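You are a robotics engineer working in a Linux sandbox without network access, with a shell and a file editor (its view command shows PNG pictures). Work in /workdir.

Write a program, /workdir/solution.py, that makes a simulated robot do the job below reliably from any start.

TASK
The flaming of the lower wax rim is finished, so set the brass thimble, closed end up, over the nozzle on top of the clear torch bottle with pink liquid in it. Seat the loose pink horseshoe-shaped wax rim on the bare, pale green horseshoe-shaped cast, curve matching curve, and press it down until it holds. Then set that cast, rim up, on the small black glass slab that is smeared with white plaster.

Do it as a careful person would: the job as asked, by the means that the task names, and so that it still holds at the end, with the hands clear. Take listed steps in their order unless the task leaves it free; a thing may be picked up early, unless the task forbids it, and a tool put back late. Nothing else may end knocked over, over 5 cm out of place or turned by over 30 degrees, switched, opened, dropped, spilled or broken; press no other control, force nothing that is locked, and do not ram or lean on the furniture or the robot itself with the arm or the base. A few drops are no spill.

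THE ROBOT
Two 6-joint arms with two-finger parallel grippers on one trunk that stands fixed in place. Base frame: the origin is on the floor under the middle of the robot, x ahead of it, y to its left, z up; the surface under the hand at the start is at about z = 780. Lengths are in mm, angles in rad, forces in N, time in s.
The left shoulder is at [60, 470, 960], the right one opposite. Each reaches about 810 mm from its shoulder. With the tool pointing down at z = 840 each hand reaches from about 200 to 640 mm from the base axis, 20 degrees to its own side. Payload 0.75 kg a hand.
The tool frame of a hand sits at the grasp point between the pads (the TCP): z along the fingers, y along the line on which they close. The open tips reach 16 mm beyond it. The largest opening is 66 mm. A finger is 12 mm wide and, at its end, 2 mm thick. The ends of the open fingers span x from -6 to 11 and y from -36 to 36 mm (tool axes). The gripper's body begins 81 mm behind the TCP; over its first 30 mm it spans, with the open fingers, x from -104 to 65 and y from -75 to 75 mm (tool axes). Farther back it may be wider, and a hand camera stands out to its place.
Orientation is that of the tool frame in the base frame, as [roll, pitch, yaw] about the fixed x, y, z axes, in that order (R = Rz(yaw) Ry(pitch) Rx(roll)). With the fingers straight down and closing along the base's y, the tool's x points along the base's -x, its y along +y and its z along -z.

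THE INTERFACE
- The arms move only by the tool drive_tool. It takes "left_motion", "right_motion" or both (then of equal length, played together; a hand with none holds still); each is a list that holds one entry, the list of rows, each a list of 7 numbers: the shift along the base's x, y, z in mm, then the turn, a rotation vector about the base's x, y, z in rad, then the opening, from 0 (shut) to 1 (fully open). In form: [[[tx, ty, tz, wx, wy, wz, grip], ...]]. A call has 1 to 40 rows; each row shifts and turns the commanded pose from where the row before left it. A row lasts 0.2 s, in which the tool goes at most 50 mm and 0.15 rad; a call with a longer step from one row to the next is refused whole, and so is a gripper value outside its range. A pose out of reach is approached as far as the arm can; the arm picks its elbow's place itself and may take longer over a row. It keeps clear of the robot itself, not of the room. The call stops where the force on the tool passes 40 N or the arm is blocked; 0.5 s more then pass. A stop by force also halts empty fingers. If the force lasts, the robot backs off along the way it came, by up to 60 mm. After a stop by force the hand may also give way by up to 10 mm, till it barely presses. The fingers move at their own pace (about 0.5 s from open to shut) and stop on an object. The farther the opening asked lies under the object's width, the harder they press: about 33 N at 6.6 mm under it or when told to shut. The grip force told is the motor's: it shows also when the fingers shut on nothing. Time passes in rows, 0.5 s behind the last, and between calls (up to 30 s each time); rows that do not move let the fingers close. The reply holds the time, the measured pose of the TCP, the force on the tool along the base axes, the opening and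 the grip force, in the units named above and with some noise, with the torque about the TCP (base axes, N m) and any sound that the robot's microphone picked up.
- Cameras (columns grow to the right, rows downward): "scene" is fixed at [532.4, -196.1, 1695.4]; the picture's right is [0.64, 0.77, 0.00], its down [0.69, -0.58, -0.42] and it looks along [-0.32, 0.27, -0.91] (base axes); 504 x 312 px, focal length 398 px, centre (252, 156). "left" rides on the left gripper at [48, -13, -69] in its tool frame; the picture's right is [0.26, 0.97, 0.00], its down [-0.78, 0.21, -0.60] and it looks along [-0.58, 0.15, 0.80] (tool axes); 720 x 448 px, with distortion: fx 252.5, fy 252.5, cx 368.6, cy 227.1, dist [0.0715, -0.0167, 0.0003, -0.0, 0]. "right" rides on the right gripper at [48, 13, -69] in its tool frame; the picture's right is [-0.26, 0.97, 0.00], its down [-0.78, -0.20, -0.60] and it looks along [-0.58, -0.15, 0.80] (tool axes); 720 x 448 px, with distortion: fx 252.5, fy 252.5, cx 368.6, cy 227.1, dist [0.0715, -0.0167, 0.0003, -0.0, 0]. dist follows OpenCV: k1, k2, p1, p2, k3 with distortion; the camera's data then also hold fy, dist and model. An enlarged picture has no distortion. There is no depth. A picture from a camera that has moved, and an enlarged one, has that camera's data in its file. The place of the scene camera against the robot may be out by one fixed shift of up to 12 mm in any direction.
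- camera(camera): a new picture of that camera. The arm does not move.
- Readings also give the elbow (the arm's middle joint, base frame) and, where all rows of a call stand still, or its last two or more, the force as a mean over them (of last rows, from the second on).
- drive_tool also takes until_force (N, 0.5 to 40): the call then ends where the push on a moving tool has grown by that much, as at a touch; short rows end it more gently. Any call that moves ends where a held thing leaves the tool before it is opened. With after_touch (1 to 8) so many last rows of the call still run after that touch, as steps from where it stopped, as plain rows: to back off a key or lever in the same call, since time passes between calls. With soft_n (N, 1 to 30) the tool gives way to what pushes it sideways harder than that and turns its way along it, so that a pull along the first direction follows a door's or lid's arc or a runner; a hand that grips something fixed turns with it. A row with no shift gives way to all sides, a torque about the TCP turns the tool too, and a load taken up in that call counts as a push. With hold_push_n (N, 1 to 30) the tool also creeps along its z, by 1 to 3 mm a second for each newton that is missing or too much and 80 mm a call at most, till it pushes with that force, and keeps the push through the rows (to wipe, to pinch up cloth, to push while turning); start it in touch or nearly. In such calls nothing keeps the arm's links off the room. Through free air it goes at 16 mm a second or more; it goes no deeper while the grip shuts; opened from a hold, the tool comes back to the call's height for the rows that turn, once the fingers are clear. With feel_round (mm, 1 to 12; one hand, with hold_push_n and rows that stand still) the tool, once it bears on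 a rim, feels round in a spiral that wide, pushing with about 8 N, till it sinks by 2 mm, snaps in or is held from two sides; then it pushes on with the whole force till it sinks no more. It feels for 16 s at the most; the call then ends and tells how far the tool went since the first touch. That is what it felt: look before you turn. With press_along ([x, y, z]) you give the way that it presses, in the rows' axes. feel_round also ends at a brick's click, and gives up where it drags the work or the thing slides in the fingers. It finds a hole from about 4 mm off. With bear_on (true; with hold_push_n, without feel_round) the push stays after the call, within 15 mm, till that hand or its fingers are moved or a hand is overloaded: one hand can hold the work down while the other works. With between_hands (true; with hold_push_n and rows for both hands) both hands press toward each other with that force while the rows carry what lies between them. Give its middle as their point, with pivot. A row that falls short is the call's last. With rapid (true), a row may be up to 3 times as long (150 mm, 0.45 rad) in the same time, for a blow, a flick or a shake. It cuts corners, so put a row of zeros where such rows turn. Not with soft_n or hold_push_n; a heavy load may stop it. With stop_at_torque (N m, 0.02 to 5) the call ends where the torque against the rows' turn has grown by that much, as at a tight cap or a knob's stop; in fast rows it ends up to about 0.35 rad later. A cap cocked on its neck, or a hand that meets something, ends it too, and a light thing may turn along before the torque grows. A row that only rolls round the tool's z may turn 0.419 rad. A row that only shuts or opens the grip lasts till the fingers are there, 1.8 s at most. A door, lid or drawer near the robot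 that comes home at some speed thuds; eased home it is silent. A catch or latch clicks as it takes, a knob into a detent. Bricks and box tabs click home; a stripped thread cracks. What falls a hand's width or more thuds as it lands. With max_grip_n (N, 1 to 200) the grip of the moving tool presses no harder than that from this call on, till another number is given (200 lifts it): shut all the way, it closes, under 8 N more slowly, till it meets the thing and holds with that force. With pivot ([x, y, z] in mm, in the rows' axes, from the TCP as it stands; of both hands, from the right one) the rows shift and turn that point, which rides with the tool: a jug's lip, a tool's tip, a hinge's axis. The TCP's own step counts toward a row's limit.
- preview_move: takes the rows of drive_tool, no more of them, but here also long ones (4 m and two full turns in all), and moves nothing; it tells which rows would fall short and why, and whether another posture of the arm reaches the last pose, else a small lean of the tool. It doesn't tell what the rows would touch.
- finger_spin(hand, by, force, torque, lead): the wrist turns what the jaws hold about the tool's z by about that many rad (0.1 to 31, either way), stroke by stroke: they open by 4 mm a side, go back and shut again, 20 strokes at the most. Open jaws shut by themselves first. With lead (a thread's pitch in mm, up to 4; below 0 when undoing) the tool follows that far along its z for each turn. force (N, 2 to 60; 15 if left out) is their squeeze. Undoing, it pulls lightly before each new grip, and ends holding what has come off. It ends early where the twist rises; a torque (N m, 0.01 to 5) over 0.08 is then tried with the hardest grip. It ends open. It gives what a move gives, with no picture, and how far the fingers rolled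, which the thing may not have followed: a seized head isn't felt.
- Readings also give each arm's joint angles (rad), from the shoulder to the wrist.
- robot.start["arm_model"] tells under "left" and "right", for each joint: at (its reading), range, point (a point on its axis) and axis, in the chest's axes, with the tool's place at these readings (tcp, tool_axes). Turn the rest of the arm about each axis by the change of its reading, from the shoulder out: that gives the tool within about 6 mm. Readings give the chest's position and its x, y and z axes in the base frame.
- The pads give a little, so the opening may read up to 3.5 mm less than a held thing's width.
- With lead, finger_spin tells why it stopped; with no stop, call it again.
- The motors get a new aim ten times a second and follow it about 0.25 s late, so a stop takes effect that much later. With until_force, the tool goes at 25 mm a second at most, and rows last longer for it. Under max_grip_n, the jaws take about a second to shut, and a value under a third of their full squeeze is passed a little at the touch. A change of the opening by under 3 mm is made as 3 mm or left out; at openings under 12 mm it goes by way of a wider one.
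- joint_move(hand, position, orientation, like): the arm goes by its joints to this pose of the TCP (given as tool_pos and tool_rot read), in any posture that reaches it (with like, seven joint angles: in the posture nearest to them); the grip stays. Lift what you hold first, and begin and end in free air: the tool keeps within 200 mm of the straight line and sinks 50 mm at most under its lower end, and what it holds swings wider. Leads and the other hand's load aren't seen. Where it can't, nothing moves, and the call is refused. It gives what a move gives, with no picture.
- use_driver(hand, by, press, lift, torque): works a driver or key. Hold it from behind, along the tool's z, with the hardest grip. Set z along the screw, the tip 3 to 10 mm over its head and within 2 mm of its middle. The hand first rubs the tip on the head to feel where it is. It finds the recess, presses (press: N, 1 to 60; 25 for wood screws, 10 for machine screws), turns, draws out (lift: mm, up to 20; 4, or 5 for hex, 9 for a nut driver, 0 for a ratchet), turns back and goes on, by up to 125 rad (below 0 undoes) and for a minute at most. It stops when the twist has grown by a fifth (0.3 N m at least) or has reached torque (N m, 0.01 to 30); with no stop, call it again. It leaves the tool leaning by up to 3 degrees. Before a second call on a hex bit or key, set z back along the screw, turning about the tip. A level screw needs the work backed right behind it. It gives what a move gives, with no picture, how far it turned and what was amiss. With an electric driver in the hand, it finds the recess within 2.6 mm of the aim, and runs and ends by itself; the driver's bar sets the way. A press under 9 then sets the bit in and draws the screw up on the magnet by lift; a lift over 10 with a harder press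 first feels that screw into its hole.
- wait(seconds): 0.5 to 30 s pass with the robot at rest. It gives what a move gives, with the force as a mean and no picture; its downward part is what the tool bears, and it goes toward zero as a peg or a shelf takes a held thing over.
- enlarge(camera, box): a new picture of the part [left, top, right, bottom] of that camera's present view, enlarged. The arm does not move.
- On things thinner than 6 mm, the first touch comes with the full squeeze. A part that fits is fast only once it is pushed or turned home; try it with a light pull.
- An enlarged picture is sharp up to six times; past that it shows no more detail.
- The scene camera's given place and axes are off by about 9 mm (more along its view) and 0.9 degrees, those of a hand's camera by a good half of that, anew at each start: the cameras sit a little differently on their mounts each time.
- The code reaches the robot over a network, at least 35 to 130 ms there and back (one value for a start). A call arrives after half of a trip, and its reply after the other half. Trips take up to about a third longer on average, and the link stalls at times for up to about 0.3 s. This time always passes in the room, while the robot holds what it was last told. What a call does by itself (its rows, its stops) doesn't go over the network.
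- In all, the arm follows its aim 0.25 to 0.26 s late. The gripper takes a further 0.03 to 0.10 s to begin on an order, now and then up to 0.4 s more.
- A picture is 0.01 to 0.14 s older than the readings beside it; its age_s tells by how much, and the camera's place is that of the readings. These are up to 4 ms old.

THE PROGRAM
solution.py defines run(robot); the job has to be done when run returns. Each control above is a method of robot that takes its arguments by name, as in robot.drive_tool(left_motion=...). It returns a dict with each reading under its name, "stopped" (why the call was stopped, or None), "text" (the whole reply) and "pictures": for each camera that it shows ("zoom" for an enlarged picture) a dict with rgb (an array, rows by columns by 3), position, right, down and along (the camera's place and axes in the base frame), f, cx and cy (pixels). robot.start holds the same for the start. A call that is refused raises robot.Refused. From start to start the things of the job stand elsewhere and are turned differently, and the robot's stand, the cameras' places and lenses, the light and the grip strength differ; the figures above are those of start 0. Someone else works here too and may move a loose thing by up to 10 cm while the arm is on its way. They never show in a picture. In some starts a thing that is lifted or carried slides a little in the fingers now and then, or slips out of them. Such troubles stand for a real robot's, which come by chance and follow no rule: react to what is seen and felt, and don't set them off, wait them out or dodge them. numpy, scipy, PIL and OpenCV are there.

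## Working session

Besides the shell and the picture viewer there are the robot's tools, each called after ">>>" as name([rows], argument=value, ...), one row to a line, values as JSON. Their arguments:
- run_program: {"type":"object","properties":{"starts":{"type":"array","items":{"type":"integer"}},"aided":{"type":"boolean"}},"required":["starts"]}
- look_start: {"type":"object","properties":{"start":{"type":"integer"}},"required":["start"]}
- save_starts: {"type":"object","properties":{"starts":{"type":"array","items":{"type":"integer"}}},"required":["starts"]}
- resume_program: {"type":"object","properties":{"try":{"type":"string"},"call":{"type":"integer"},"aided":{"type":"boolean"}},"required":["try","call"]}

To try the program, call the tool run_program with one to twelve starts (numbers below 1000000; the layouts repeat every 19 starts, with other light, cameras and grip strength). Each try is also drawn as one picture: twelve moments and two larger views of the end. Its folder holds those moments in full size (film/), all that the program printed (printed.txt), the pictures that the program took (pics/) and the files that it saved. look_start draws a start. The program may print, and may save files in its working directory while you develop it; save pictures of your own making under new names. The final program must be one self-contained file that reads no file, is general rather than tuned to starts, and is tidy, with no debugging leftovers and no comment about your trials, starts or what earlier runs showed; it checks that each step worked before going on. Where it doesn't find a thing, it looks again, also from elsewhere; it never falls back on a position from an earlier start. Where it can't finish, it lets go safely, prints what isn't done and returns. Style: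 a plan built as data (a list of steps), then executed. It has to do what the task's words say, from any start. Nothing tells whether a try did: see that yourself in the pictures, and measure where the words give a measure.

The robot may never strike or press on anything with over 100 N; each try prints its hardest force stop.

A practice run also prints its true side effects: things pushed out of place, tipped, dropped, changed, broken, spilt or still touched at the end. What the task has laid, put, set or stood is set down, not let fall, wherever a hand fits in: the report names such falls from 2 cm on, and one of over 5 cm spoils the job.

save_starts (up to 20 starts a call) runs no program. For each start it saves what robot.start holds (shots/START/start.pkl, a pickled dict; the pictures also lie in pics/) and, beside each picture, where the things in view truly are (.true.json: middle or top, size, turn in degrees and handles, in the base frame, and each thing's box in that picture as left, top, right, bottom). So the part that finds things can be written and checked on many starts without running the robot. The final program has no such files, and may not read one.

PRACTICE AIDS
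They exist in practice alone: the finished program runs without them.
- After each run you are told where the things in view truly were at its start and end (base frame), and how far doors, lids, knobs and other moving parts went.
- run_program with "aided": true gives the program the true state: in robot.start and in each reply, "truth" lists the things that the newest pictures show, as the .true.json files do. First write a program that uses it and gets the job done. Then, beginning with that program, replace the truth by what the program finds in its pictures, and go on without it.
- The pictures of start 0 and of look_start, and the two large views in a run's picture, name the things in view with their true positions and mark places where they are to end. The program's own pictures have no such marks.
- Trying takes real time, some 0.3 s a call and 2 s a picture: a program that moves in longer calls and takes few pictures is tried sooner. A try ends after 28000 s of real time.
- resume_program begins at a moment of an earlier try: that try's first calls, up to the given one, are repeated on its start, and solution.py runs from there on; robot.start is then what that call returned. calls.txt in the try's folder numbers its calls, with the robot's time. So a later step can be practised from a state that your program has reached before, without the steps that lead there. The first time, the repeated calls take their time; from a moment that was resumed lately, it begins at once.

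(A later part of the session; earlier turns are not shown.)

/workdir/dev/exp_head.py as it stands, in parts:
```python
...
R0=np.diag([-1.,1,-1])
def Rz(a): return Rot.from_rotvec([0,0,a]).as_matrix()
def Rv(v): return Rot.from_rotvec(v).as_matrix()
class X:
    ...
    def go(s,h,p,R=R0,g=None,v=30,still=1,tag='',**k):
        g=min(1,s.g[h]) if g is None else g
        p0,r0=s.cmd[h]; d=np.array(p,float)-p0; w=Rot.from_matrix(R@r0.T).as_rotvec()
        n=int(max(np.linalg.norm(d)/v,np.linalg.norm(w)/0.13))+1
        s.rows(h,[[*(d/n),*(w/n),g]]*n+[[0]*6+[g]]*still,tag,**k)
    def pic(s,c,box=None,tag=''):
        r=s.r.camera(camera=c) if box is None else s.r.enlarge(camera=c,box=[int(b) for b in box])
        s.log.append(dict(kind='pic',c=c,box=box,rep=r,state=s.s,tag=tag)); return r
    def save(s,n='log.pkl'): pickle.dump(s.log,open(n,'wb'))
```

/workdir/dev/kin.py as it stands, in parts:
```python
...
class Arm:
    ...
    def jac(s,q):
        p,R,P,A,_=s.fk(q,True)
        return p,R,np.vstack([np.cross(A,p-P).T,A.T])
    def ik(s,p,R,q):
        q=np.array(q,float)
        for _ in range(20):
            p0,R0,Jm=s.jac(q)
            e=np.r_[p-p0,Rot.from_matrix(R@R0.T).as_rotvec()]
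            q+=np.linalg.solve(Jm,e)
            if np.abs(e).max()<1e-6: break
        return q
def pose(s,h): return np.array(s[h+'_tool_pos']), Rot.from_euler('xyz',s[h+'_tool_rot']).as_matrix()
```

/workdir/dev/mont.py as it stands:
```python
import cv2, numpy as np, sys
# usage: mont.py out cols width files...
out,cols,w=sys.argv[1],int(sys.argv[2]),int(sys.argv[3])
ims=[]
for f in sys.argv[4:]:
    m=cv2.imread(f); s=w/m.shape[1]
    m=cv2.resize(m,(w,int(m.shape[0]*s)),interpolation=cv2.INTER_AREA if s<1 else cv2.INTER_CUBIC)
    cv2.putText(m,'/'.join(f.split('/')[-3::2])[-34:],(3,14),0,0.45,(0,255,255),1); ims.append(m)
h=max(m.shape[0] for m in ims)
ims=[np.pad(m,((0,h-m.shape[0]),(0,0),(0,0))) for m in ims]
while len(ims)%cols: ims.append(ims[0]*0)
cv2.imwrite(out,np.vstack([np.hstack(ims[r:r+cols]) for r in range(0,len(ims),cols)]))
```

```bash
cd /workdir; cat > dev/a2.py <<'E'
from kin import *
import sys
np.set_printoptions(precision=2,suppress=True,linewidth=200)
L=pickle.load(open(sys.argv[1]+'/log.pkl','rb'))
A=Arm(L[0]['rep']['arm_model']['left'])
D=[];T=[]
for i,e in enumerate(L[1:]):
    s=e['rep'];h=e['h'];p,R=pose(s,h);q=np.array(s[h+'_joint angles'])[J]
    qm=A.ik(p,R,q); qc=A.ik(*e['cmd'],q)
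    Jm=A.jac(q)[2]; tau=Jm[:3].T@np.array(s[h+'_wrist_force'])/1000+Jm[3:].T@np.array(s[h+'_torque'])
    if i<73: D.append(qm-qc);T.append(tau)
    if 72<=i<89: print(e['tag'],(qm-qc)*1000,tau, s[h+'_tool_rot'],q)
    if i in (75,89): print(s['stopped'],s['text'])
D=np.array(D);T=np.array(T)
for j in range(6):
    c=np.polyfit(D[:,j],T[:,j],1); print(j,c,np.std(T[:,j]-np.polyval(c,D[:,j])),np.std(T[:,j]))
E
python3 dev/a2.py runs/004_start0
```

```text
ax2 0 [-2.11  2.09 21.91  2.3  -8.13  0.42] [-0.55  2.84  3.95 -0.28  1.12  0.  ] [3.131, -0.012, -3.138] [0.85 0.33 1.7  0.   1.13 0.85]
still [-2.09  1.53 22.42  2.3  -8.08  0.44] [-0.28  2.55  2.51 -0.17  0.25 -0.01] [3.131, -0.012, -3.138] [0.85 0.33 1.7  0.   1.13 0.85]
still [-2.09  1.53 22.42  2.3  -8.08  0.44] [ 0.43  2.62  2.53  0.16  0.26 -0.01] [3.131, -0.012, -3.138] [0.85 0.33 1.7  0.   1.13 0.85]
shut [-2.89  1.68 21.08  5.25 -7.03 -9.81] [ 0.29  1.88  1.14  0.04 -0.32  0.01] [3.133, -0.014, 3.137] [0.85 0.33 1.7  0.01 1.13 0.84]
None clock: 66.3
left_tool_pos: [336.5, 154.4, 893.6]
left_tool_rot: [3.133, -0.014, 3.137]
left_wrist_force: [-0.7, -0.3, -5.3]
left_mean force: [-2.43, 1.47, -5.84]
left_torque: [-0.2, -0.31, 0.01]
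left_grip_width: 0.0
left_finger_force: 25.6
left_joint angles: [0.848, 0.328, 0.0, 1.696, 0.005, 1.134, 0.84]
left_elbow: [161.1, 354.9, 1225.1]
right_tool_pos: [270.3, -106.1, 1061.1]
right_tool_rot: [-3.131, -0.005, -3.14]
right_wrist_force: [-3.6, -7.5, -6.1]
right_mean force: [-4.24, -7.93, -6.05]
right_torque: [0.37, -0.12, 0.01]
right_grip_width: 66.0
right_finger_force: 0.0
right_joint angles: [1.047, 0.218, 0.0, 1.281, 0.0, 1.653, 1.044]
right_elbow: [121.9, -363.1, 1240.1]
left joints allow a turn about the tool's z of: [3.84, -2.094]
chest position: [0.1, -0.0, 959.7]
chest axes: [[1.0, 0.0, 0.0], [0.0, 1.0, 0.0], [0.0, 0.0, 1.0]]
shut [-2.89  1.68 21.08  5.25 -7.03 -9.81] [ 0.73  1.84  1.37  0.22 -0.12 -0.02] [3.133, -0.014, 3.137] [0.85 0.33 1.7  0.01 1.13 0.84]
open [ -3.87   1.19  21.85   7.53  -8.12 -11.77] [-0.    2.5   1.72 -0.07 -0.21 -0.  ] [3.135, -0.015, 3.137] [0.85 0.33 1.7  0.01 1.13 0.84]
up [ -4.5   16.36  24.04   8.42  -7.11 -13.62] [ 0.3   3.63  2.37  0.05 -0.35  0.01] [3.122, -0.028, 3.136] [0.85 0.32 1.67 0.01 1.19 0.84]
half [ -4.77  13.52  26.53   9.04 -10.35 -12.08] [ 0.33  2.64  0.38  0.05 -1.03 -0.07] [3.125, -0.026, 3.138] [0.85 0.32 1.67 0.01 1.19 0.84]
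shut [ -4.95  13.19  25.58   9.03  -9.07 -12.24] [ 0.38  2.89  0.65  0.12 -0.98  0.01] [3.125, -0.026, 3.138] [0.85 0.31 1.67 0.01 1.19 0.84]
open [ -4.95  13.19  25.58   9.03  -9.07 -12.24] [ 0.12  2.38 -0.13  0.02 -1.03  0.01] [3.125, -0.026, 3.138] [0.85 0.31 1.67 0.01 1.19 0.84]
up [ -4.39  14.69  27.66   8.78 -14.07 -11.12] [-0.26  3.63  2.5  -0.19 -0.33 -0.04] [3.126, -0.025, 3.138] [0.85 0.29 1.63 0.01 1.24 0.84]
0 [ -4.39  14.58  27.48   8.78 -13.78 -11.11] [-0.    3.87  2.45 -0.04 -0.47 -0.02] [3.126, -0.025, 3.138] [0.85 0.29 1.63 0.01 1.24 0.84]
tiny [ -4.01  13.12  27.9    8.76 -12.73 -10.72] [-0.36  3.7   2.4  -0.24 -0.4  -0.02] [3.126, -0.025, 3.138] [0.85 0.29 1.63 0.01 1.25 0.84]
0 [ -4.01  13.12  27.9    8.76 -12.73 -10.72] [ 0.23  3.71  2.43  0.05 -0.42  0.02] [3.126, -0.025, 3.138] [0.85 0.29 1.63 0.01 1.25 0.84]
wait [ -4.01  13.12  27.9    8.76 -12.73 -10.72] [ 0.01  3.81  2.33 -0.05 -0.5   0.02] [3.126, -0.025, 3.138] [0.85 0.29 1.63 0.01 1.25 0.84]
rand [-10.75 -11.97  18.6   23.8    0.56   1.83] [-0.63  3.65  7.14 -0.03  5.74  0.  ] [3.103, -0.087, 2.185] [ 0.85  0.76  0.7  -0.05  1.77 -0.12]
rand [ 2.86 24.74 -2.47 -4.88  3.75 -9.74] [ 0.85 -0.4  -5.82  0.12 -4.04 -0.03] [3.051, 0.103, -2.29] [ 0.69  0.36  1.32 -0.1   1.54  1.55]
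None clock: 91.5
left_tool_pos: [449.0, 83.2, 1001.7]
left_tool_rot: [3.058, 0.023, 3.032]
left_wrist_force: [-10.1, 10.3, -1.4]
left_torque: [-0.3, -0.21, 0.02]
left_grip_width: 66.0
left_finger_force: 0.1
left_joint angles: [0.81, 0.934, 0.0, 0.262, -0.084, 1.983, 0.668]
left_elbow: [251.0, 270.1, 1091.0]
left hand out of reach, approached as far as the arm can: row 8 (row 8: the arm is stretched; short by 5.0 mm and 0.035 rad)
right_tool_pos: [270.4, -106.2, 1061.2]
right_tool_rot: [-3.131, -0.005, -3.14]
right_wrist_force: [-4.1, -8.5, -6.1]
right_torque: [0.39, -0.13, 0.01]
right_grip_width: 66.0
right_finger_force: 0.2
right_joint angles: [1.047, 0.218, 0.0, 1.281, 0.0, 1.653, 1.044]
right_elbow: [121.9, -363.1, 1240.1]
left joints allow a turn about the tool's z of: [3.665, -2.269]
chest position: [0.1, -0.0, 959.7]
chest axes: [[1.0, 0.0, 0.0], [0.0, 1.0, 0.0], [0.0, 0.0, 1.0]]
0 [90.66  0.26] 0.2355366090822391 0.3550733673690608
1 [22.71  0.51] 1.7177476156859524 1.749418506571438
2 [457.21  -7.31] 1.7512289084597366 4.125035798422916
3 [46.04 -0.14] 0.17264861486556415 0.17468469622639998
4 [-336.27   -1.21] 1.4594168829549004 2.1438500434868404
5 [ 9.69 -0.02] 0.023793340314785874 0.03882193380925456
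```

```bash
cd /workdir; cat > dev/a3.py <<'E'
from kin import *
import sys
np.set_printoptions(precision=2,suppress=True,linewidth=200)
L=pickle.load(open(sys.argv[1]+'/log.pkl','rb'))
A=Arm(L[0]['rep']['arm_model']['left'])
D=[];W=[]
for i,e in enumerate(L[1:74]):
    s=e['rep'];h=e['h'];p,R=pose(s,h);q=np.array(s[h+'_joint angles'])[J]
    qm=A.ik(p,R,q); qc=A.ik(*e['cmd'],q)
    Jm=A.jac(q)[2]
    D.append(qm-qc);W.append(np.r_[Jm[:3].T@np.array(s[h+'_wrist_force'])/1000,Jm[3:].T@np.array(s[h+'_torque'])])
D=np.array(D);W=np.array(W)
X=np.c_[D,np.ones(len(D))]
C=np.linalg.lstsq(X,W,rcond=None)[0]
print(C.T); print(np.std(W-X@C,0), np.std(W,0))
E
python3 dev/a3.py runs/004_start0; python3 - <<'E'
import sys; sys.path.insert(0,'/workdir/dev')
from kin import *
np.set_printoptions(precision=1,suppress=True,linewidth=200)
d=pickle.load(open('/workdir/shots/0/start.pkl','rb'))
for h in ['left','right']:
    m=d['arm_model'][h]; pt=np.array(m['point']); print(np.linalg.norm(np.diff(np.vstack([pt,m['tcp']]),axis=0),axis=1))
E
```

```text
[[  28.9    -3.59    1.72   86.27    0.7    70.68   -0.18]
 [-133.71   58.95  238.72 -140.68  -33.87  170.9    -3.16]
 [-401.43  -91.96  401.45 -262.08  -91.84  461.81   -7.56]
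 [  12.19   -1.43    0.22   38.68    0.4    30.55   -0.07]
 [-213.22  -90.56  171.55 -132.88  -48.92  239.58   -3.79]
 [  -0.09   -0.03    0.06   -0.06   -0.02    0.08   -0.  ]
 [ -12.13    0.2     0.49    9.14    0.72    1.05   -0.04]
 [  24.3     0.34  -19.85    5.21   49.98  -32.42    0.53]
 [  24.3     0.34  -19.85    5.21   49.98  -32.42    0.53]
 [   7.91    0.16    0.38   -3.69    0.03   -3.12   -0.04]
 [  24.26    0.34  -19.84    5.23   49.98  -32.42    0.53]
 [  12.18   -0.14   -0.49   -8.94   -0.54   -1.14    0.04]]
[0.22 0.62 1.36 0.1  0.68 0.   0.02 0.12 0.12 0.02 0.12 0.02] [0.38 2.09 4.5  0.16 2.47 0.   0.04 0.4  0.4  0.03 0.4  0.04]
[ 48.    0.  305.8 200.  100.  104.7  95. ]
[ 48.1   0.  305.8 200.  100.  104.8  95. ]
```

```bash
cd /workdir; cat >> dev/exp_head.py <<'E'
SH={'left':np.array([60.,470,960]),'right':np.array([60.,-470,960])}
def ori(yaw,lean=0.,roll=0.):
    "yaw: heading of the camera's look; lean: fingers tilt that way"
    return Rz(yaw)@Rv([0,-lean,0])@Rv([roll,0,0])@R0
def project(pic,P):
    d=np.atleast_2d(P)-pic['position']; z=d@pic['along']
    x=d@pic['right']/z; y=d@pic['down']/z
    if 'dist' in pic:
        r2=x*x+y*y; k=1+pic['dist'][0]*r2+pic['dist'][1]*r2*r2; x=x*k;y=y*k
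    return np.c_[pic['f']*x+pic['cx'],pic['f']*y+pic['cy']]
def boxat(pic,P,r):
    u=project(pic,P)[0]; z=(np.array(P)-pic['position'])@pic['along']; d=np.linalg.norm(np.array(P)-pic['position'])
    s=pic['f']*r*d/z/z; H,W=pic['rgb'].shape[:2]
    return [max(0,u[0]-s),max(0,u[1]-s),min(W,u[0]+s),min(H,u[1]+s)]
E
cat dev/exp_head.py - > solution.py <<'E'
def run(robot):
    x=X(robot); h='left'; D=np.radians
    x.go('right',[250,-330,1100])
    x.go(h,[330,200,1000])
    # gripper shown to the scene camera
    for k,(p,R) in enumerate([([430,100,1050],ori(D(-45),D(80))),([430,100,1050],ori(D(-45),D(80))@Rz(D(90))),([430,100,1050],ori(D(-45),D(80))@Rz(D(-90))),([430,100,1050],ori(D(-45),D(80))@Rz(D(-160)))]):
        if k==2: x.go(h,p,ori(D(-45),D(80)))
        x.go(h,p,R)
        sc=robot.start['pictures']['scene']
        x.pic('scene',boxat(sc,np.array(p)-R[:,2]*110,150),tag='grip')
    x.go(h,[430,100,1050],ori(D(-45),D(80)))
    x.go(h,[330,200,950],ori(D(-45)))
    for name,C in (('cast',np.array([318,251,790.])),('rim',np.array([344,20,790.]))):
        az=np.arctan2(*(C-SH[h])[1::-1])
        for yaw,lean,dist,up in [(0,0,110,0),(0,-30,130,0),(0,35,120,20),(45,30,120,20),(45,-10,120,0),(90,25,120,20),(90,-20,130,0),(135,15,120,10),(160,-25,130,0),(90,0,150,0),(0,0,180,0),(-45,30,120,20),(-45,-10,120,0),(-90,25,120,20),(-90,-20,130,0),(-135,15,120,10),(-160,-10,130,0),(-90,0,170,0),(0,10,150,0)]:
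            if name=='rim' and (abs(yaw)>50 or lean<0): continue
            R=ori(az+D(yaw),D(lean))
            cam=np.array([48,-13,-69.]); look=np.array([-.42,.11,.9]); look/=np.linalg.norm(look)
            p=C-R@look*(dist+30)-R@cam+[0,0,up]
            p[2]=max(p[2],850)
            x.go(h,p,R)
            print(name,yaw,lean,p.round(),(x.pose(h)[0]-p).round(),x.s['stopped'],[l for l in x.s['text'].split('\n') if 'reach' in l])
            if 'reach' in x.s['text']: x.cmd[h]=x.pose(h)
            r=x.pic(h,tag=name)
            x.pic(h,boxat(r['pictures'][h],C,55),tag=name)
        x.go(h,[320,150,900],ori(D(-45)))
    x.save()
E
```

```text
(no output)
```

>>> run_program(starts=[10])

```text
start 10: the program ran to its end; ended at 96 s after 90 calls; force stops 0; side effects: none; picture: runs/005_start10/film.png
truly, at the start (base frame, mm): tall snuffing thimble middle [372.0, -84.0, 797.0], turned 132.0 degrees; torch head middle [401.0, -193.0, 916.0], turned 62.0 degrees; lower jaw cast middle [318.0, 251.0, 791.0], turned -13.0 degrees; mixing slab middle [469.0, 158.0, 782.0], turned 137.0 degrees; plaster lump middle [427.0, 163.0, 789.0], turned 140.0 degrees; lower wax rim middle [344.0, 20.0, 790.0], turned -90.0 degrees; alcohol torch middle [401.0, -193.0, 843.0], turned 62.0 degrees; hot rim plate middle [570.0, -134.0, 789.0], turned -87.0 degrees
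truly, at the end (base frame, mm): tall snuffing thimble middle [372.0, -84.0, 797.0], turned 132.0 degrees; torch head middle [401.0, -193.0, 916.0], turned 62.0 degrees; lower jaw cast middle [318.0, 251.0, 791.0], turned -13.0 degrees; mixing slab middle [469.0, 158.0, 782.0], turned 137.0 degrees; plaster lump middle [427.0, 163.0, 789.0], turned 140.0 degrees; lower wax rim middle [344.0, 20.0, 790.0], turned -90.0 degrees; alcohol torch middle [401.0, -193.0, 843.0], turned 62.0 degrees; wax stick middle [679.0, 243.0, 785.0], turned -117.0 degrees; hot rim plate middle [570.0, -134.0, 789.0], turned -87.0 degrees; wax spatula middle [684.0, 280.0, 790.0], turned -130.0 degrees; sponge middle [555.0, -350.0, 796.0]
truly, parts that move: dial turns from 0 (shut) to 355 (open) degrees: 0 at the start, 0 to 0 on the way, 0 at the end; tooth box lid turns from 0 (shut) to 170 (open) degrees: -0 at the start, -0 to -0 on the way, -0 at the end; pliers handle turns from 0 (shut) to -22 (open) degrees: 0 at the start, 0 to 0 on the way, 0 at the end; tooth box lid turns from 0 (shut) to 170 (open) degrees: -0 at the start, -0 to -0 on the way, -0 at the end; tooth box lid turns from 0 (shut) to 170 (open) degrees: -0 at the start, -0 to -0 on the way, -0 at the end; tooth box lid turns from 0 (shut) to 170 (open) degrees: -0 at the start, -0 to -0 on the way, -0 at the end; tooth box lid turns from 0 (shut) to 170 (open) degrees: -0 at the start, -0 to -0 on the way, -0 at the end
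cast 0 0 [308. 256. 850.] [-23.  21.  -4.] None []
cast 0 -30 [331. 234. 865.] [-25.  24.  -8.] None []
cast 0 35 [277. 281. 856.] [-21.  23.  -8.] None []
cast 45 30 [272. 244. 860.] [-24.  24.  -7.] None []
cast 45 -10 [315. 247. 858.] [-24.  24.  -7.] None []
cast 90 25 [294. 217. 864.] [-22.  26.  -7.] None []
cast 90 -20 [326. 254. 867.] [-23.  24.  -7.] None []
cast 135 15 [324. 220. 860.] [-22.  25.  -7.] None []
cast 160 -25 [315. 266. 866.] [-24.  22. -11.] None []
cast 90 0 [305. 226. 883.] [-23.  25.  -7.] None []
cast 0 0 [281. 269. 910.] [-22.  23. -10.] None []
cast -45 30 [311. 297. 860.] [-23.  19.   2.] None ['left hand out of reach, approached as far as the arm can: row 8 (row 8: joint 6 at its end (1 is at the shoulder); short by 5.0 mm and 0.07 rad)']
cast -45 -10 [314. 254. 858.] [-3.  4. -4.] None []
cast -90 25 [342. 285. 864.] [-5.  2. -4.] None []
cast -90 -20 [310. 248. 867.] [-2.  3. -5.] None []
cast -135 15 [349. 257. 860.] [-4.  2. -5.] None []
cast -160 -10 [325. 253. 867.] [ -3.   3. -12.] None []
cast -90 0 [334. 284. 901.] [ -6.   3. -13.] None []
cast 0 10 [280. 274. 877.] [-3.  3. -9.] None []
rim 0 0 [336.  28. 850.] [-2.  5. -9.] None []
rim 0 35 [314.  61. 856.] [ -3.   4. -20.] None []
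rim 45 30 [298.  27. 860.] [-2.  6. -8.] None []
rim 0 0 [314.  49. 910.] [-4.  3. -8.] None []
rim -45 30 [351.  66. 860.] [-3. -1. -4.] None []
rim 0 10 [315.  53. 877.] [ -3.   5. -11.] None []
```

```bash
cd /workdir; Z=(runs/005_start10/pics/0*zoom.png runs/005_start10/pics/1*zoom.png); Z=($(ls runs/005_start10/pics/*zoom.png)); python3 dev/mont.py dev/m.png 2 700 ${Z[@]:0:4};  python3 dev/mont.py dev/m2.png 5 360 ${Z[@]:4}
```

```text
(no output)
```

View /workdir/dev/m.png

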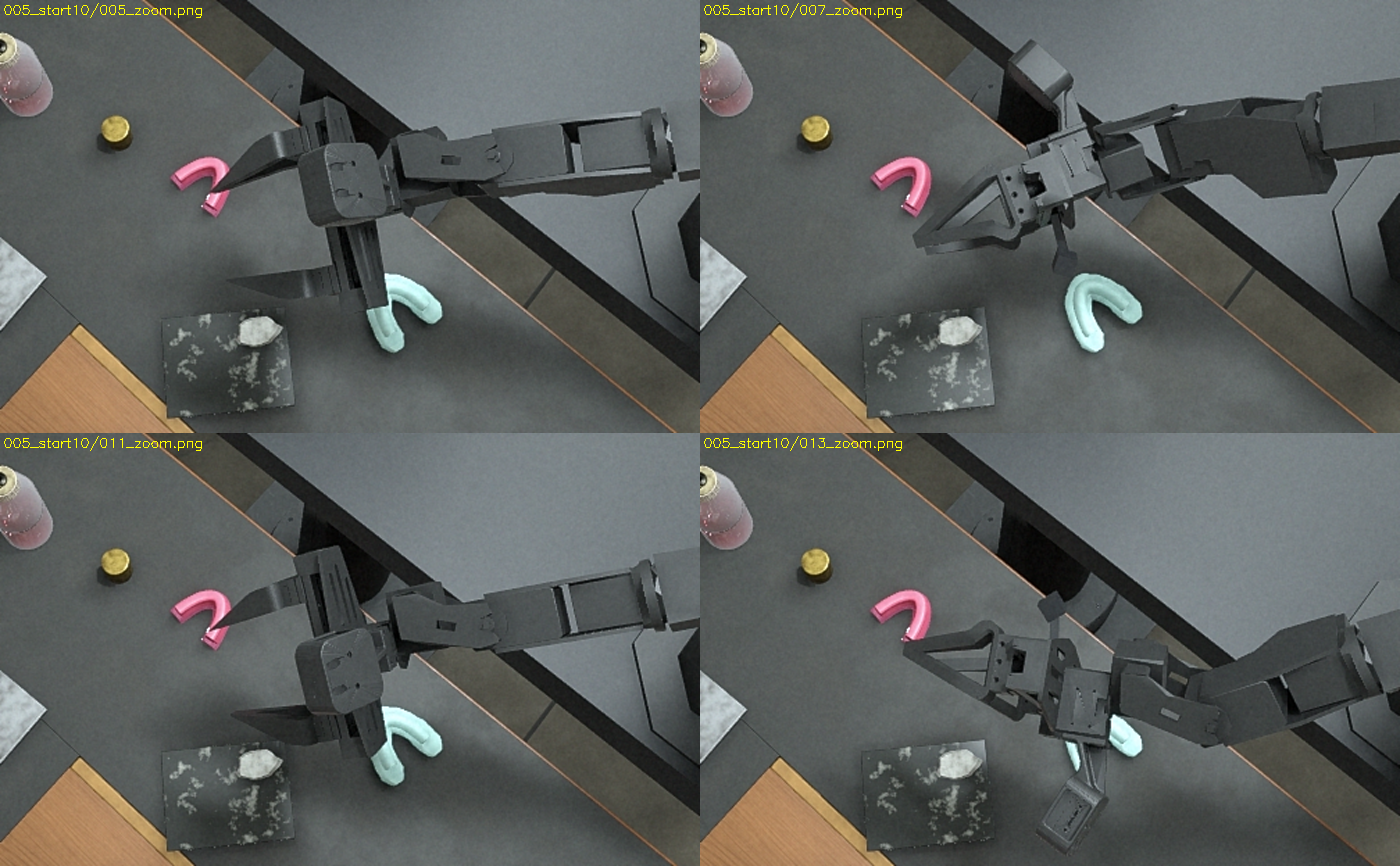

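View /workdir/dev/m2.png

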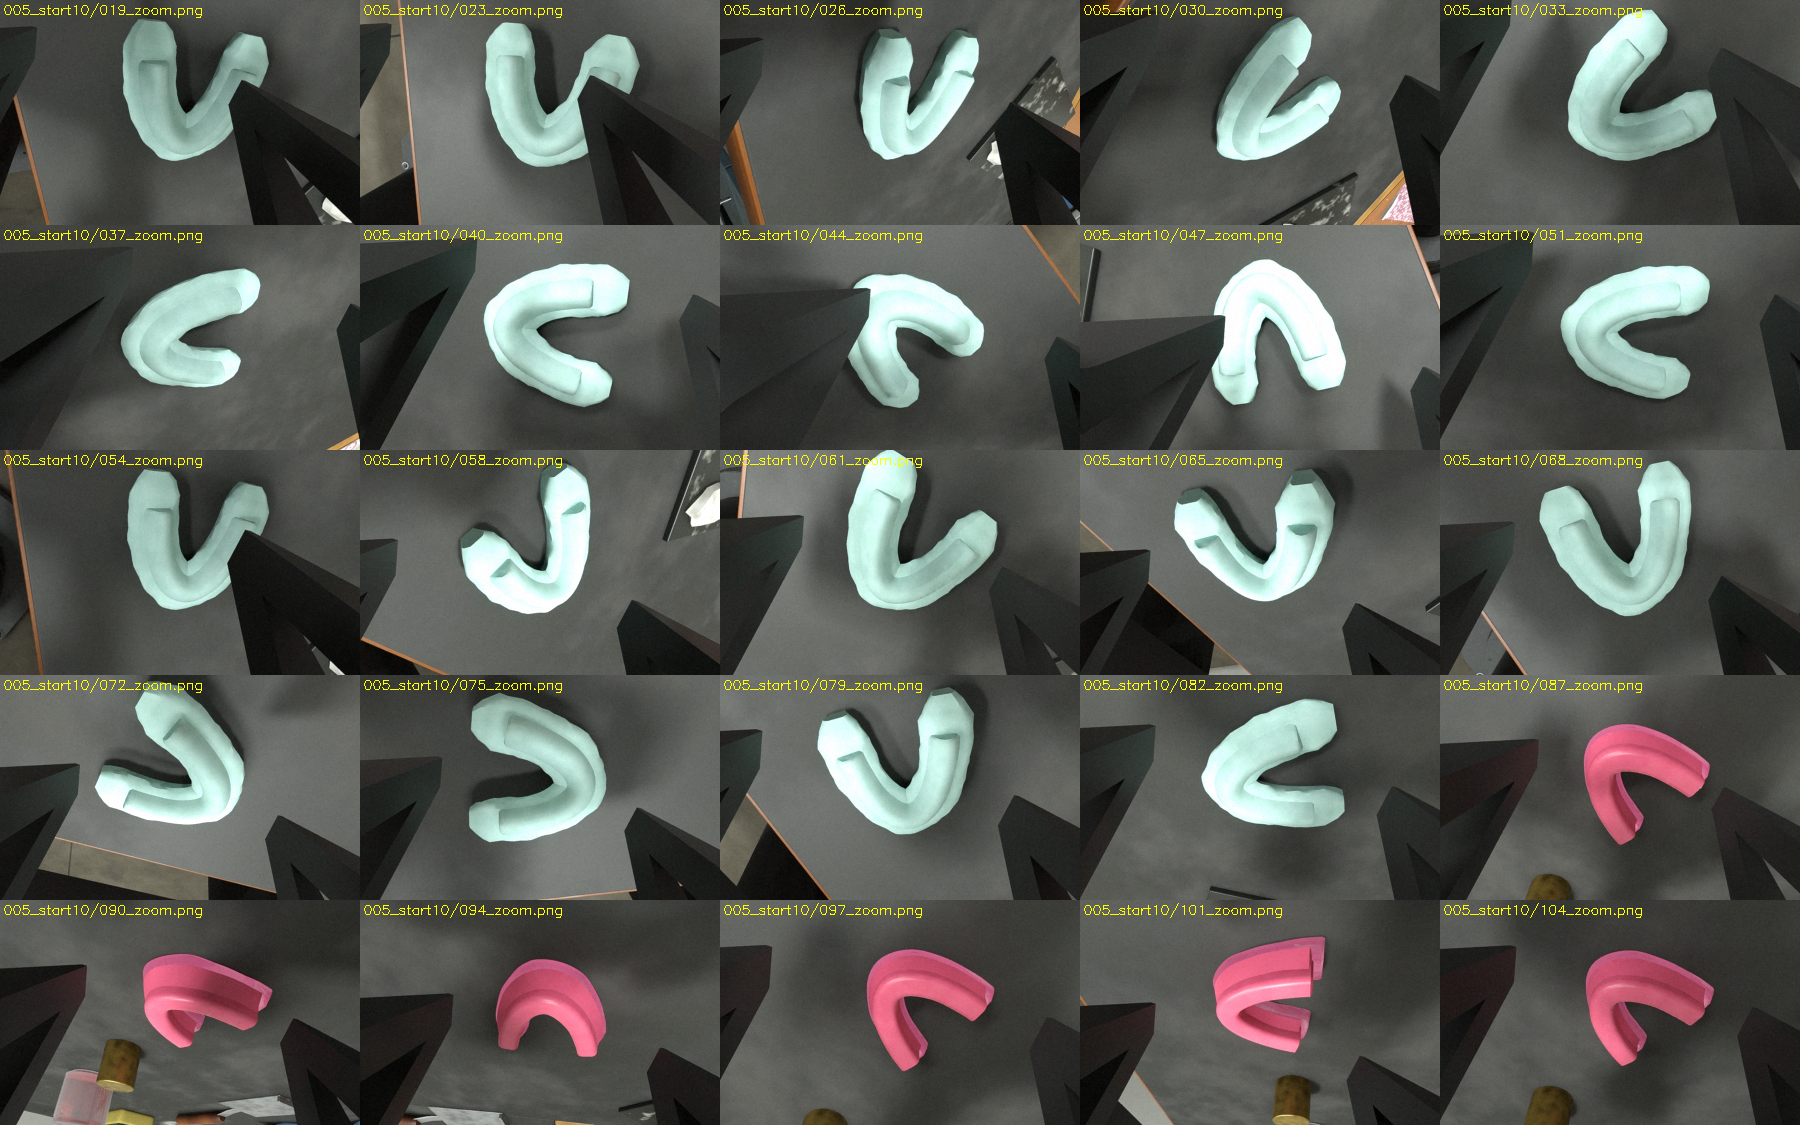

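```bash
cd /workdir; python3 - <<'E'
import cv2,numpy as np
P='runs/005_start10/pics/'
def crop(n,x0,y0,x1,y1): return cv2.resize(cv2.imread(P+n+'_zoom.png')[y0:y1,x0:x1][::-1,::-1],(700,600),interpolation=cv2.INTER_CUBIC)
cv2.imwrite('dev/m.png',np.vstack([np.hstack([crop('101',230,40,545,310),crop('090',260,70,575,340)]),np.hstack([crop('058',160,20,545,350),crop('065',170,0,555,330)])]))
E
```

```text
(no output)
```

View /workdir/dev/m.png

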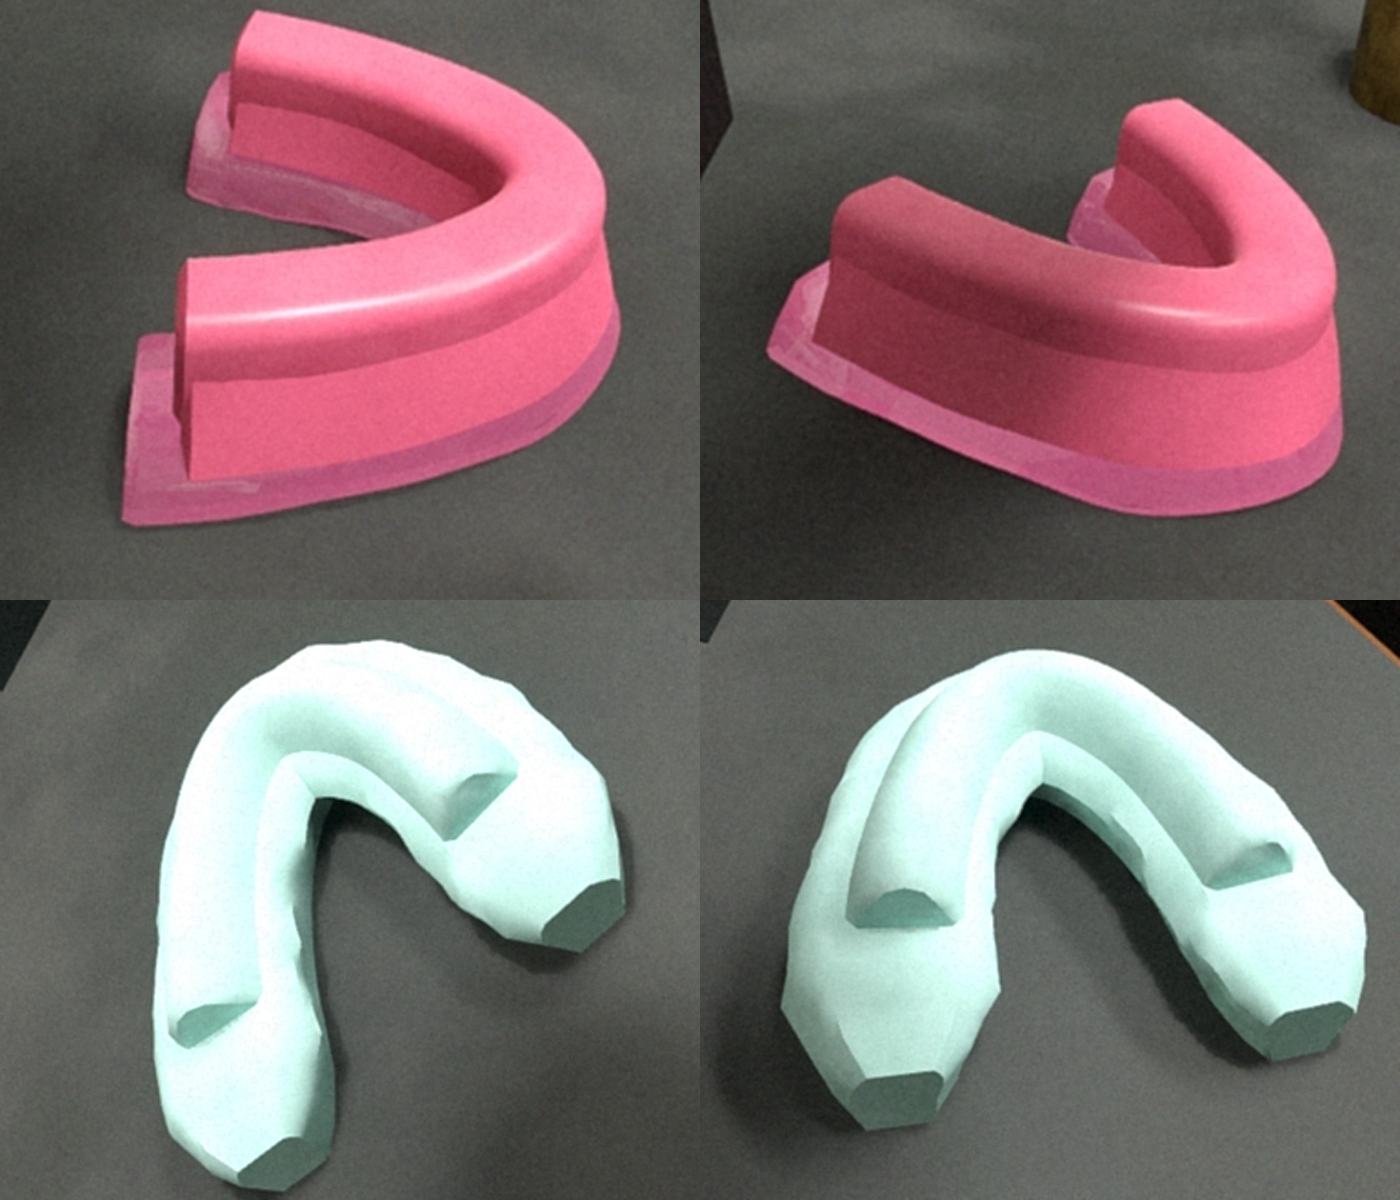

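```bash
cd /workdir; cat > dev/ba.py <<'E'
from kin import *
import sys,cv2,itertools
from scipy.optimize import least_squares
from scipy.sparse import lil_matrix
np.set_printoptions(precision=2,suppress=True,linewidth=200)
run=sys.argv[1]; h=sys.argv[2]
L=pickle.load(open(run+'/log.pkl','rb'))
V=[(L[0]['rep']['pictures'][h],L[0]['rep'])]+[(e['rep']['pictures'][h],e['state']) for e in L if e['kind']=='pic' and e['c']==h and e['box'] is None]
G=np.array([cv2.cvtColor(p['rgb'],cv2.COLOR_RGB2GRAY) for p,_ in V])
fing=(np.percentile(G,85,axis=0)<50).astype(np.uint8); fing=cv2.dilate(fing,np.ones((11,11)))
cv2.imwrite('dev/fing.png',fing*255)
sift=cv2.SIFT_create(4000,contrastThreshold=0.012)
K=[];Ds=[]
for (p,_),g in zip(V,G):
    k,d=sift.detectAndCompute(cv2.GaussianBlur(g,(0,0),0.6),(1-fing)*255)
    u=np.array([a.pt for a in k])-0.25+0.5
    Km=np.array([[p['f'],0,p['cx']],[0,p['fy'],p['cy']],[0,0,1]])
    n=cv2.undistortPointsIter(u[:,None],Km,p['dist'],None,None,(3,30,1e-8))[:,0]
    K.append(n); Ds.append(np.sqrt(d/d.sum(1,keepdims=True)))
C0=np.array([p['position'] for p,_ in V]); R0=np.array([Rot.from_matrix(np.c_[p['right'],p['down'],p['along']]).as_matrix() for p,_ in V])
par={}
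def find(a):
    while par.setdefault(a,a)!=a: a=par[a]
    return a
bf=cv2.BFMatcher()
for i,j in itertools.combinations(range(len(V)),2):
    m=[a for a,b in bf.knnMatch(Ds[i],Ds[j],k=2) if a.distance<0.75*b.distance]
    if len(m)<12: continue
    a=np.array([x.queryIdx for x in m]);b=np.array([x.trainIdx for x in m])
    ra=np.c_[K[i][a],np.ones(len(a))]@R0[i].T; rb=np.c_[K[j][b],np.ones(len(a))]@R0[j].T
    ra/=np.linalg.norm(ra,axis=1)[:,None]; rb/=np.linalg.norm(rb,axis=1)[:,None]
    n=np.cross(C0[j]-C0[i],ra); n/=np.linalg.norm(n,axis=1)[:,None]
    ok=np.abs((n*rb).sum(1))<0.15
    a=a[ok];b=b[ok]
    if len(a)<12: continue
    E,inl=cv2.findEssentialMat(K[i][a],K[j][b],np.eye(3),cv2.RANSAC,0.999,1/252)
    if inl is None or inl.sum()<12: continue
    for x,y in zip(a[inl[:,0]>0],b[inl[:,0]>0]): par[find((i,x))]=find((j,y))
tr={}
for a in list(par): tr.setdefault(find(a),[]).append(a)
tr=[t for t in tr.values() if len(t)>=3 and len({a for a,_ in t})==len(t)]
def tri(t,C,R):
    A=np.zeros((3,3));b=np.zeros(3)
    for i,k in t:
        r=R[i]@np.r_[K[i][k],1]; r/=np.linalg.norm(r); M=np.eye(3)-np.outer(r,r); A+=M;b+=M@C[i]
    return np.linalg.solve(A+1e-9*np.eye(3),b),np.linalg.eigvalsh(A)[0]
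N=len(V);C=C0.copy();R=R0.copy()
for it,thr in enumerate([40,15,5,2,1.5,1.5]):
    T=[];P=[]
    for t in tr:
        X,ev=tri(t,C,R)
        e=[]
        for i,k in t:
            d=R[i].T@(X-C[i]); e.append(np.linalg.norm(d[:2]/d[2]-K[i][k])*252 if d[2]>30 else 1e3)
        if max(e)<thr and ev>0.004: T.append(t);P.append(X)
    P=np.array(P); ci=np.array([i for t in T for i,_ in t]); pi=np.array([n for n,t in enumerate(T) for _ in t]); uv=np.array([K[i][k] for t in T for i,k in t])
    for _ in range(8):
        d=np.einsum('nji,nj->ni',R[ci],P[pi]-C[ci]); r=(d[:,:2]/d[:,2:]-uv)*252
        w=1/np.sqrt(1+(r**2).sum(1)/(thr/4)**2)/0.4
        Jd=np.zeros((len(d),2,3)); Jd[:,0,0]=Jd[:,1,1]=1/d[:,2]; Jd[:,:,2]=-d[:,:2]/d[:,2:]**2; Jd*=252*w[:,None,None]
        Jp=np.einsum('nab,ncb->nac',Jd,R[ci]); v=P[pi]-C[ci]
        Jc=np.concatenate([-Jp,np.cross(Jp,v[:,None])],2); r=r*w[:,None]
        U=np.zeros((N,6,6)); np.add.at(U,ci,np.einsum('nai,naj->nij',Jc,Jc)); gc=np.zeros((N,6)); np.add.at(gc,ci,np.einsum('nai,na->ni',Jc,r))
        Vv=np.zeros((len(P),3,3)); np.add.at(Vv,pi,np.einsum('nai,naj->nij',Jp,Jp)); gp=np.zeros((len(P),3)); np.add.at(gp,pi,np.einsum('nai,na->ni',Jp,r))
        W=np.zeros((N,6,len(P),3)); W[ci,:,pi,:]=np.einsum('nai,naj->nij',Jc,Jp); W=W.reshape(N*6,len(P),3)
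        pr=np.r_[[1/10**2]*3,[1/0.1**2]*3]; U+=np.diag(pr); gc+=pr*np.c_[C-C0,Rot.from_matrix(R@R0.transpose(0,2,1)).as_rotvec()]
        Vi=np.linalg.inv(Vv+1e-6*np.eye(3)); Y=np.einsum('apj,pjk->apk',W,Vi)
        from scipy.linalg import block_diag
        S=block_diag(*U)-Y.reshape(N*6,-1)@W.reshape(N*6,-1).T
        dc=-np.linalg.solve(S,gc.ravel()-Y.reshape(N*6,-1)@gp.ravel())
        dp=-np.einsum('pij,pj->pi',Vi,gp+np.einsum('apj,a->pj',W,dc)); dc=dc.reshape(N,6)
        C+=dc[:,:3]; R=Rot.from_rotvec(dc[:,3:]).as_matrix()@R; P+=dp
    print(thr,len(T),len(ci),np.sqrt(np.mean((r/w[:,None])**2)))
for i in range(N):
    print(i,(ci==i).sum(),C[i]-C0[i],np.degrees(Rot.from_matrix(R[i]@R0[i].T).as_rotvec()),np.array(V[i][1][h+'_joint angles'])[J])
pickle.dump(dict(C=C,R=R,C0=C0,R0=R0,P=P,S=S,V=V,n=np.bincount(ci,minlength=N),start=L[0]['rep'],ci=ci,pi=pi,uv=uv),open(run+f'/ba_{h}.pkl','wb'))
s=(np.abs(P[:,2]-782)<25); print(np.histogram(P[s,2],bins=np.arange(760,805,2)))
E
time python3 dev/ba.py runs/005_start10 left
```

```text
40 314 1376 1.3032716269749605
15 312 1369 1.0893030177994294
5 307 1351 0.43968132136606547
2 294 1287 0.32343596860543244
1.5 288 1255 0.3026489392001266
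1.5 286 1240 0.29743061203700927
0 25 [-2.3   2.28 -3.02] [-1.08 -0.65 -1.27] [ 0.89  0.19  1.33 -0.    1.64  0.89]
1 52 [-1.53 -1.57 -0.52] [-0.16  0.36 -0.79] [ 0.89  0.1   2.26 -0.37  0.86 -0.73]
2 0 [0. 0. 0.] [0. 0. 0.] [ 0.84  0.45  1.76 -0.21  1.48 -1.03]
3 14 [-5.07  1.08 -0.99] [ 0.71  0.65 -0.71] [ 1.07 -0.16  2.79 -1.48  0.48  0.64]
4 19 [-6.64 -2.09  2.82] [ 0.41  1.48 -0.54] [ 1.22  0.12  2.35 -0.71  0.98  0.7 ]
5 69 [ 0.4  -2.19  1.1 ] [-0.42  0.45 -0.68] [ 0.76  0.27  2.   -0.08  1.19 -0.31]
6 38 [ 1.56 -2.04 -1.38] [-0.56  1.04 -0.89] [ 1.02  0.34  1.94 -0.32  1.32  0.93]
7 113 [ 3.04 -0.46 -0.22] [-0.83 -0.41 -0.45] [0.5  0.29 1.97 0.27 1.26 0.02]
8 3 [ 5.79 -0.09 -3.54] [-2.67  0.18  0.88] [0.73 0.38 1.83 0.03 1.33 1.24]
9 71 [2.77 3.15 0.76] [ 0.15 -1.15 -0.13] [0.34 0.02 2.41 0.75 0.76 0.64]
10 88 [ 2.28 -1.59 -0.25] [-0.8   0.22 -0.72] [0.77 0.22 1.96 0.01 1.25 0.47]
11 50 [-1.1  -2.23 -0.17] [-0.14  0.47 -0.95] [ 0.93 -0.09  2.28 -0.32  1.06 -0.76]
12 25 [-1.44  3.2   0.96] [ 1.04 -1.12  0.09] [ 0.41 -0.23  2.7   1.    0.3  -3.04]
13 23 [-0.33 -1.45 -0.6 ] [-0.44  0.04 -0.74] [ 0.77  0.21  2.04 -0.13  1.02 -0.64]
14 38 [0.43 1.65 1.52] [-0.23 -0.97  0.11] [ 0.34  0.24  2.05  0.47  1.08 -2.19]
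15 112 [-1.63 -0.97 -0.48] [-0.14  0.49 -0.93] [ 0.92  0.17  2.1  -0.4   0.98 -1.1 ]
16 0 [0. 0. 0.] [0. 0. 0.] [ 0.55  0.34  1.86  0.17  1.17 -2.58]
17 0 [0. 0. 0.] [0. 0. 0.] [ 0.71  0.1   2.2  -0.08  0.72 -2.71]
18 80 [-1.61 -0.48  0.12] [-0.33 -0.6  -0.55] [ 0.59  0.08  2.08  0.01  1.02 -1.68]
19 49 [0.5  0.39 2.76] [-0.35  0.04 -0.84] [ 0.73 -0.08  2.37 -0.01  0.7   0.04]
20 94 [ 2.09  0.45 -0.21] [-0.53  0.24 -1.03] [ 1.01  0.7   1.25 -0.    1.2   0.02]
21 39 [0.47 2.69 1.32] [-0.05 -0.5  -0.56] [ 1.02  0.36  2.02 -0.03  0.19  0.05]
22 2 [-0.72 -0.11  0.08] [ 2.62 -0.44 -1.17] [ 1.25  0.49  1.69 -0.64  0.8   1.45]
23 123 [ 1.65 -0.27 -0.3 ] [-0.52  0.21 -1.  ] [ 1.03  0.52  1.35 -0.    1.28  0.04]
24 1 [ 0.05 -0.03 -0.11] [ 0.35 -0.17  0.19] [ 0.78  0.47  1.7   0.64  0.78 -1.43]
25 112 [1.34 0.65 0.33] [-0.39  0.05 -0.96] [ 1.02  0.46  1.6  -0.01  0.93  0.03]
(array([  0,   0,   0,   0,   0,   1,   3,  13,  19,  24, 168,  15,   9,   7,   1,   4,   2,   2,   2,   2,   2,   0]), array([760, 762, 764, 766, 768, 770, 772, 774, 776, 778, 780, 782, 784, 786, 788, 790, 792, 794, 796, 798, 800, 802, 804]))
real	0m5.179s
user	0m7.732s
sys	0m0.394s
```

```bash
cd /workdir; cat > dev/carve.py <<'E'
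from kin import *
import cv2
run='runs/005_start10'
L=pickle.load(open(run+'/log.pkl','rb')); B=pickle.load(open(run+'/ba_left.pkl','rb'))
Z=[e for e in L if e['kind']=='pic' and e['c']=='left' and e['box'] is not None]
out=[]
for name,C,yaw in (('cast',[318,251,780],-13),('rim',[344,20,780],-90)):
    g=np.mgrid[-45:45:.5,-45:45:.5,0:26:1.].reshape(3,-1).T
    W=g@Rot.from_euler('z',yaw,degrees=True).as_matrix().T+C
    cnt=np.zeros(len(g))
    for k,e in enumerate(Z):
        if e['tag']!=name or B['n'][k+1]<23: continue
        p=e['rep']['pictures']['zoom']; im=cv2.GaussianBlur(p['rgb'],(0,0),1).astype(float)
        m=(im[...,1]>125)&(im[...,1]>im[...,0]-2) if name=='cast' else (im[...,0]-im[...,1]>30)
        m|=im.max(2)<42
        d=(W-B['C'][k+1])@B['R'][k+1]; u=(d[:,:2]/d[:,2:]*p['f']+[p['cx'],p['cy']]).astype(int)
        ok=(u[:,0]>=0)&(u[:,0]<720)&(u[:,1]>=0)&(u[:,1]<450)
        cnt[ok]+=~m[u[ok,1],u[ok,0]]
    v=(cnt<=0).reshape(180,180,26)
    hmap=(v*np.arange(1,27)).max(2)
    im=cv2.applyColorMap((hmap*10).astype(np.uint8).T[::-1].copy(),cv2.COLORMAP_TURBO); im=cv2.resize(im,None,fx=4,fy=4,interpolation=0)
    for k in range(-40,41,10): cv2.line(im,(360+k*8,0),(360+k*8,720),(128,128,128)); cv2.line(im,(0,360+k*8),(720,360+k*8),(128,128,128))
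    sl=np.hstack([cv2.resize(v[:,j].T[::-1].astype(np.uint8)*255,(720,208),interpolation=0) for j in [90]]); s2=cv2.resize(v[90].T[::-1].astype(np.uint8)*255,(720,208),interpolation=0)
    out.append(np.vstack([im,cv2.cvtColor(sl,8),cv2.cvtColor(s2,8)]))
cv2.imwrite('dev/m.png',np.hstack(out))
E
python3 dev/carve.py
```

```text
(no output)
```

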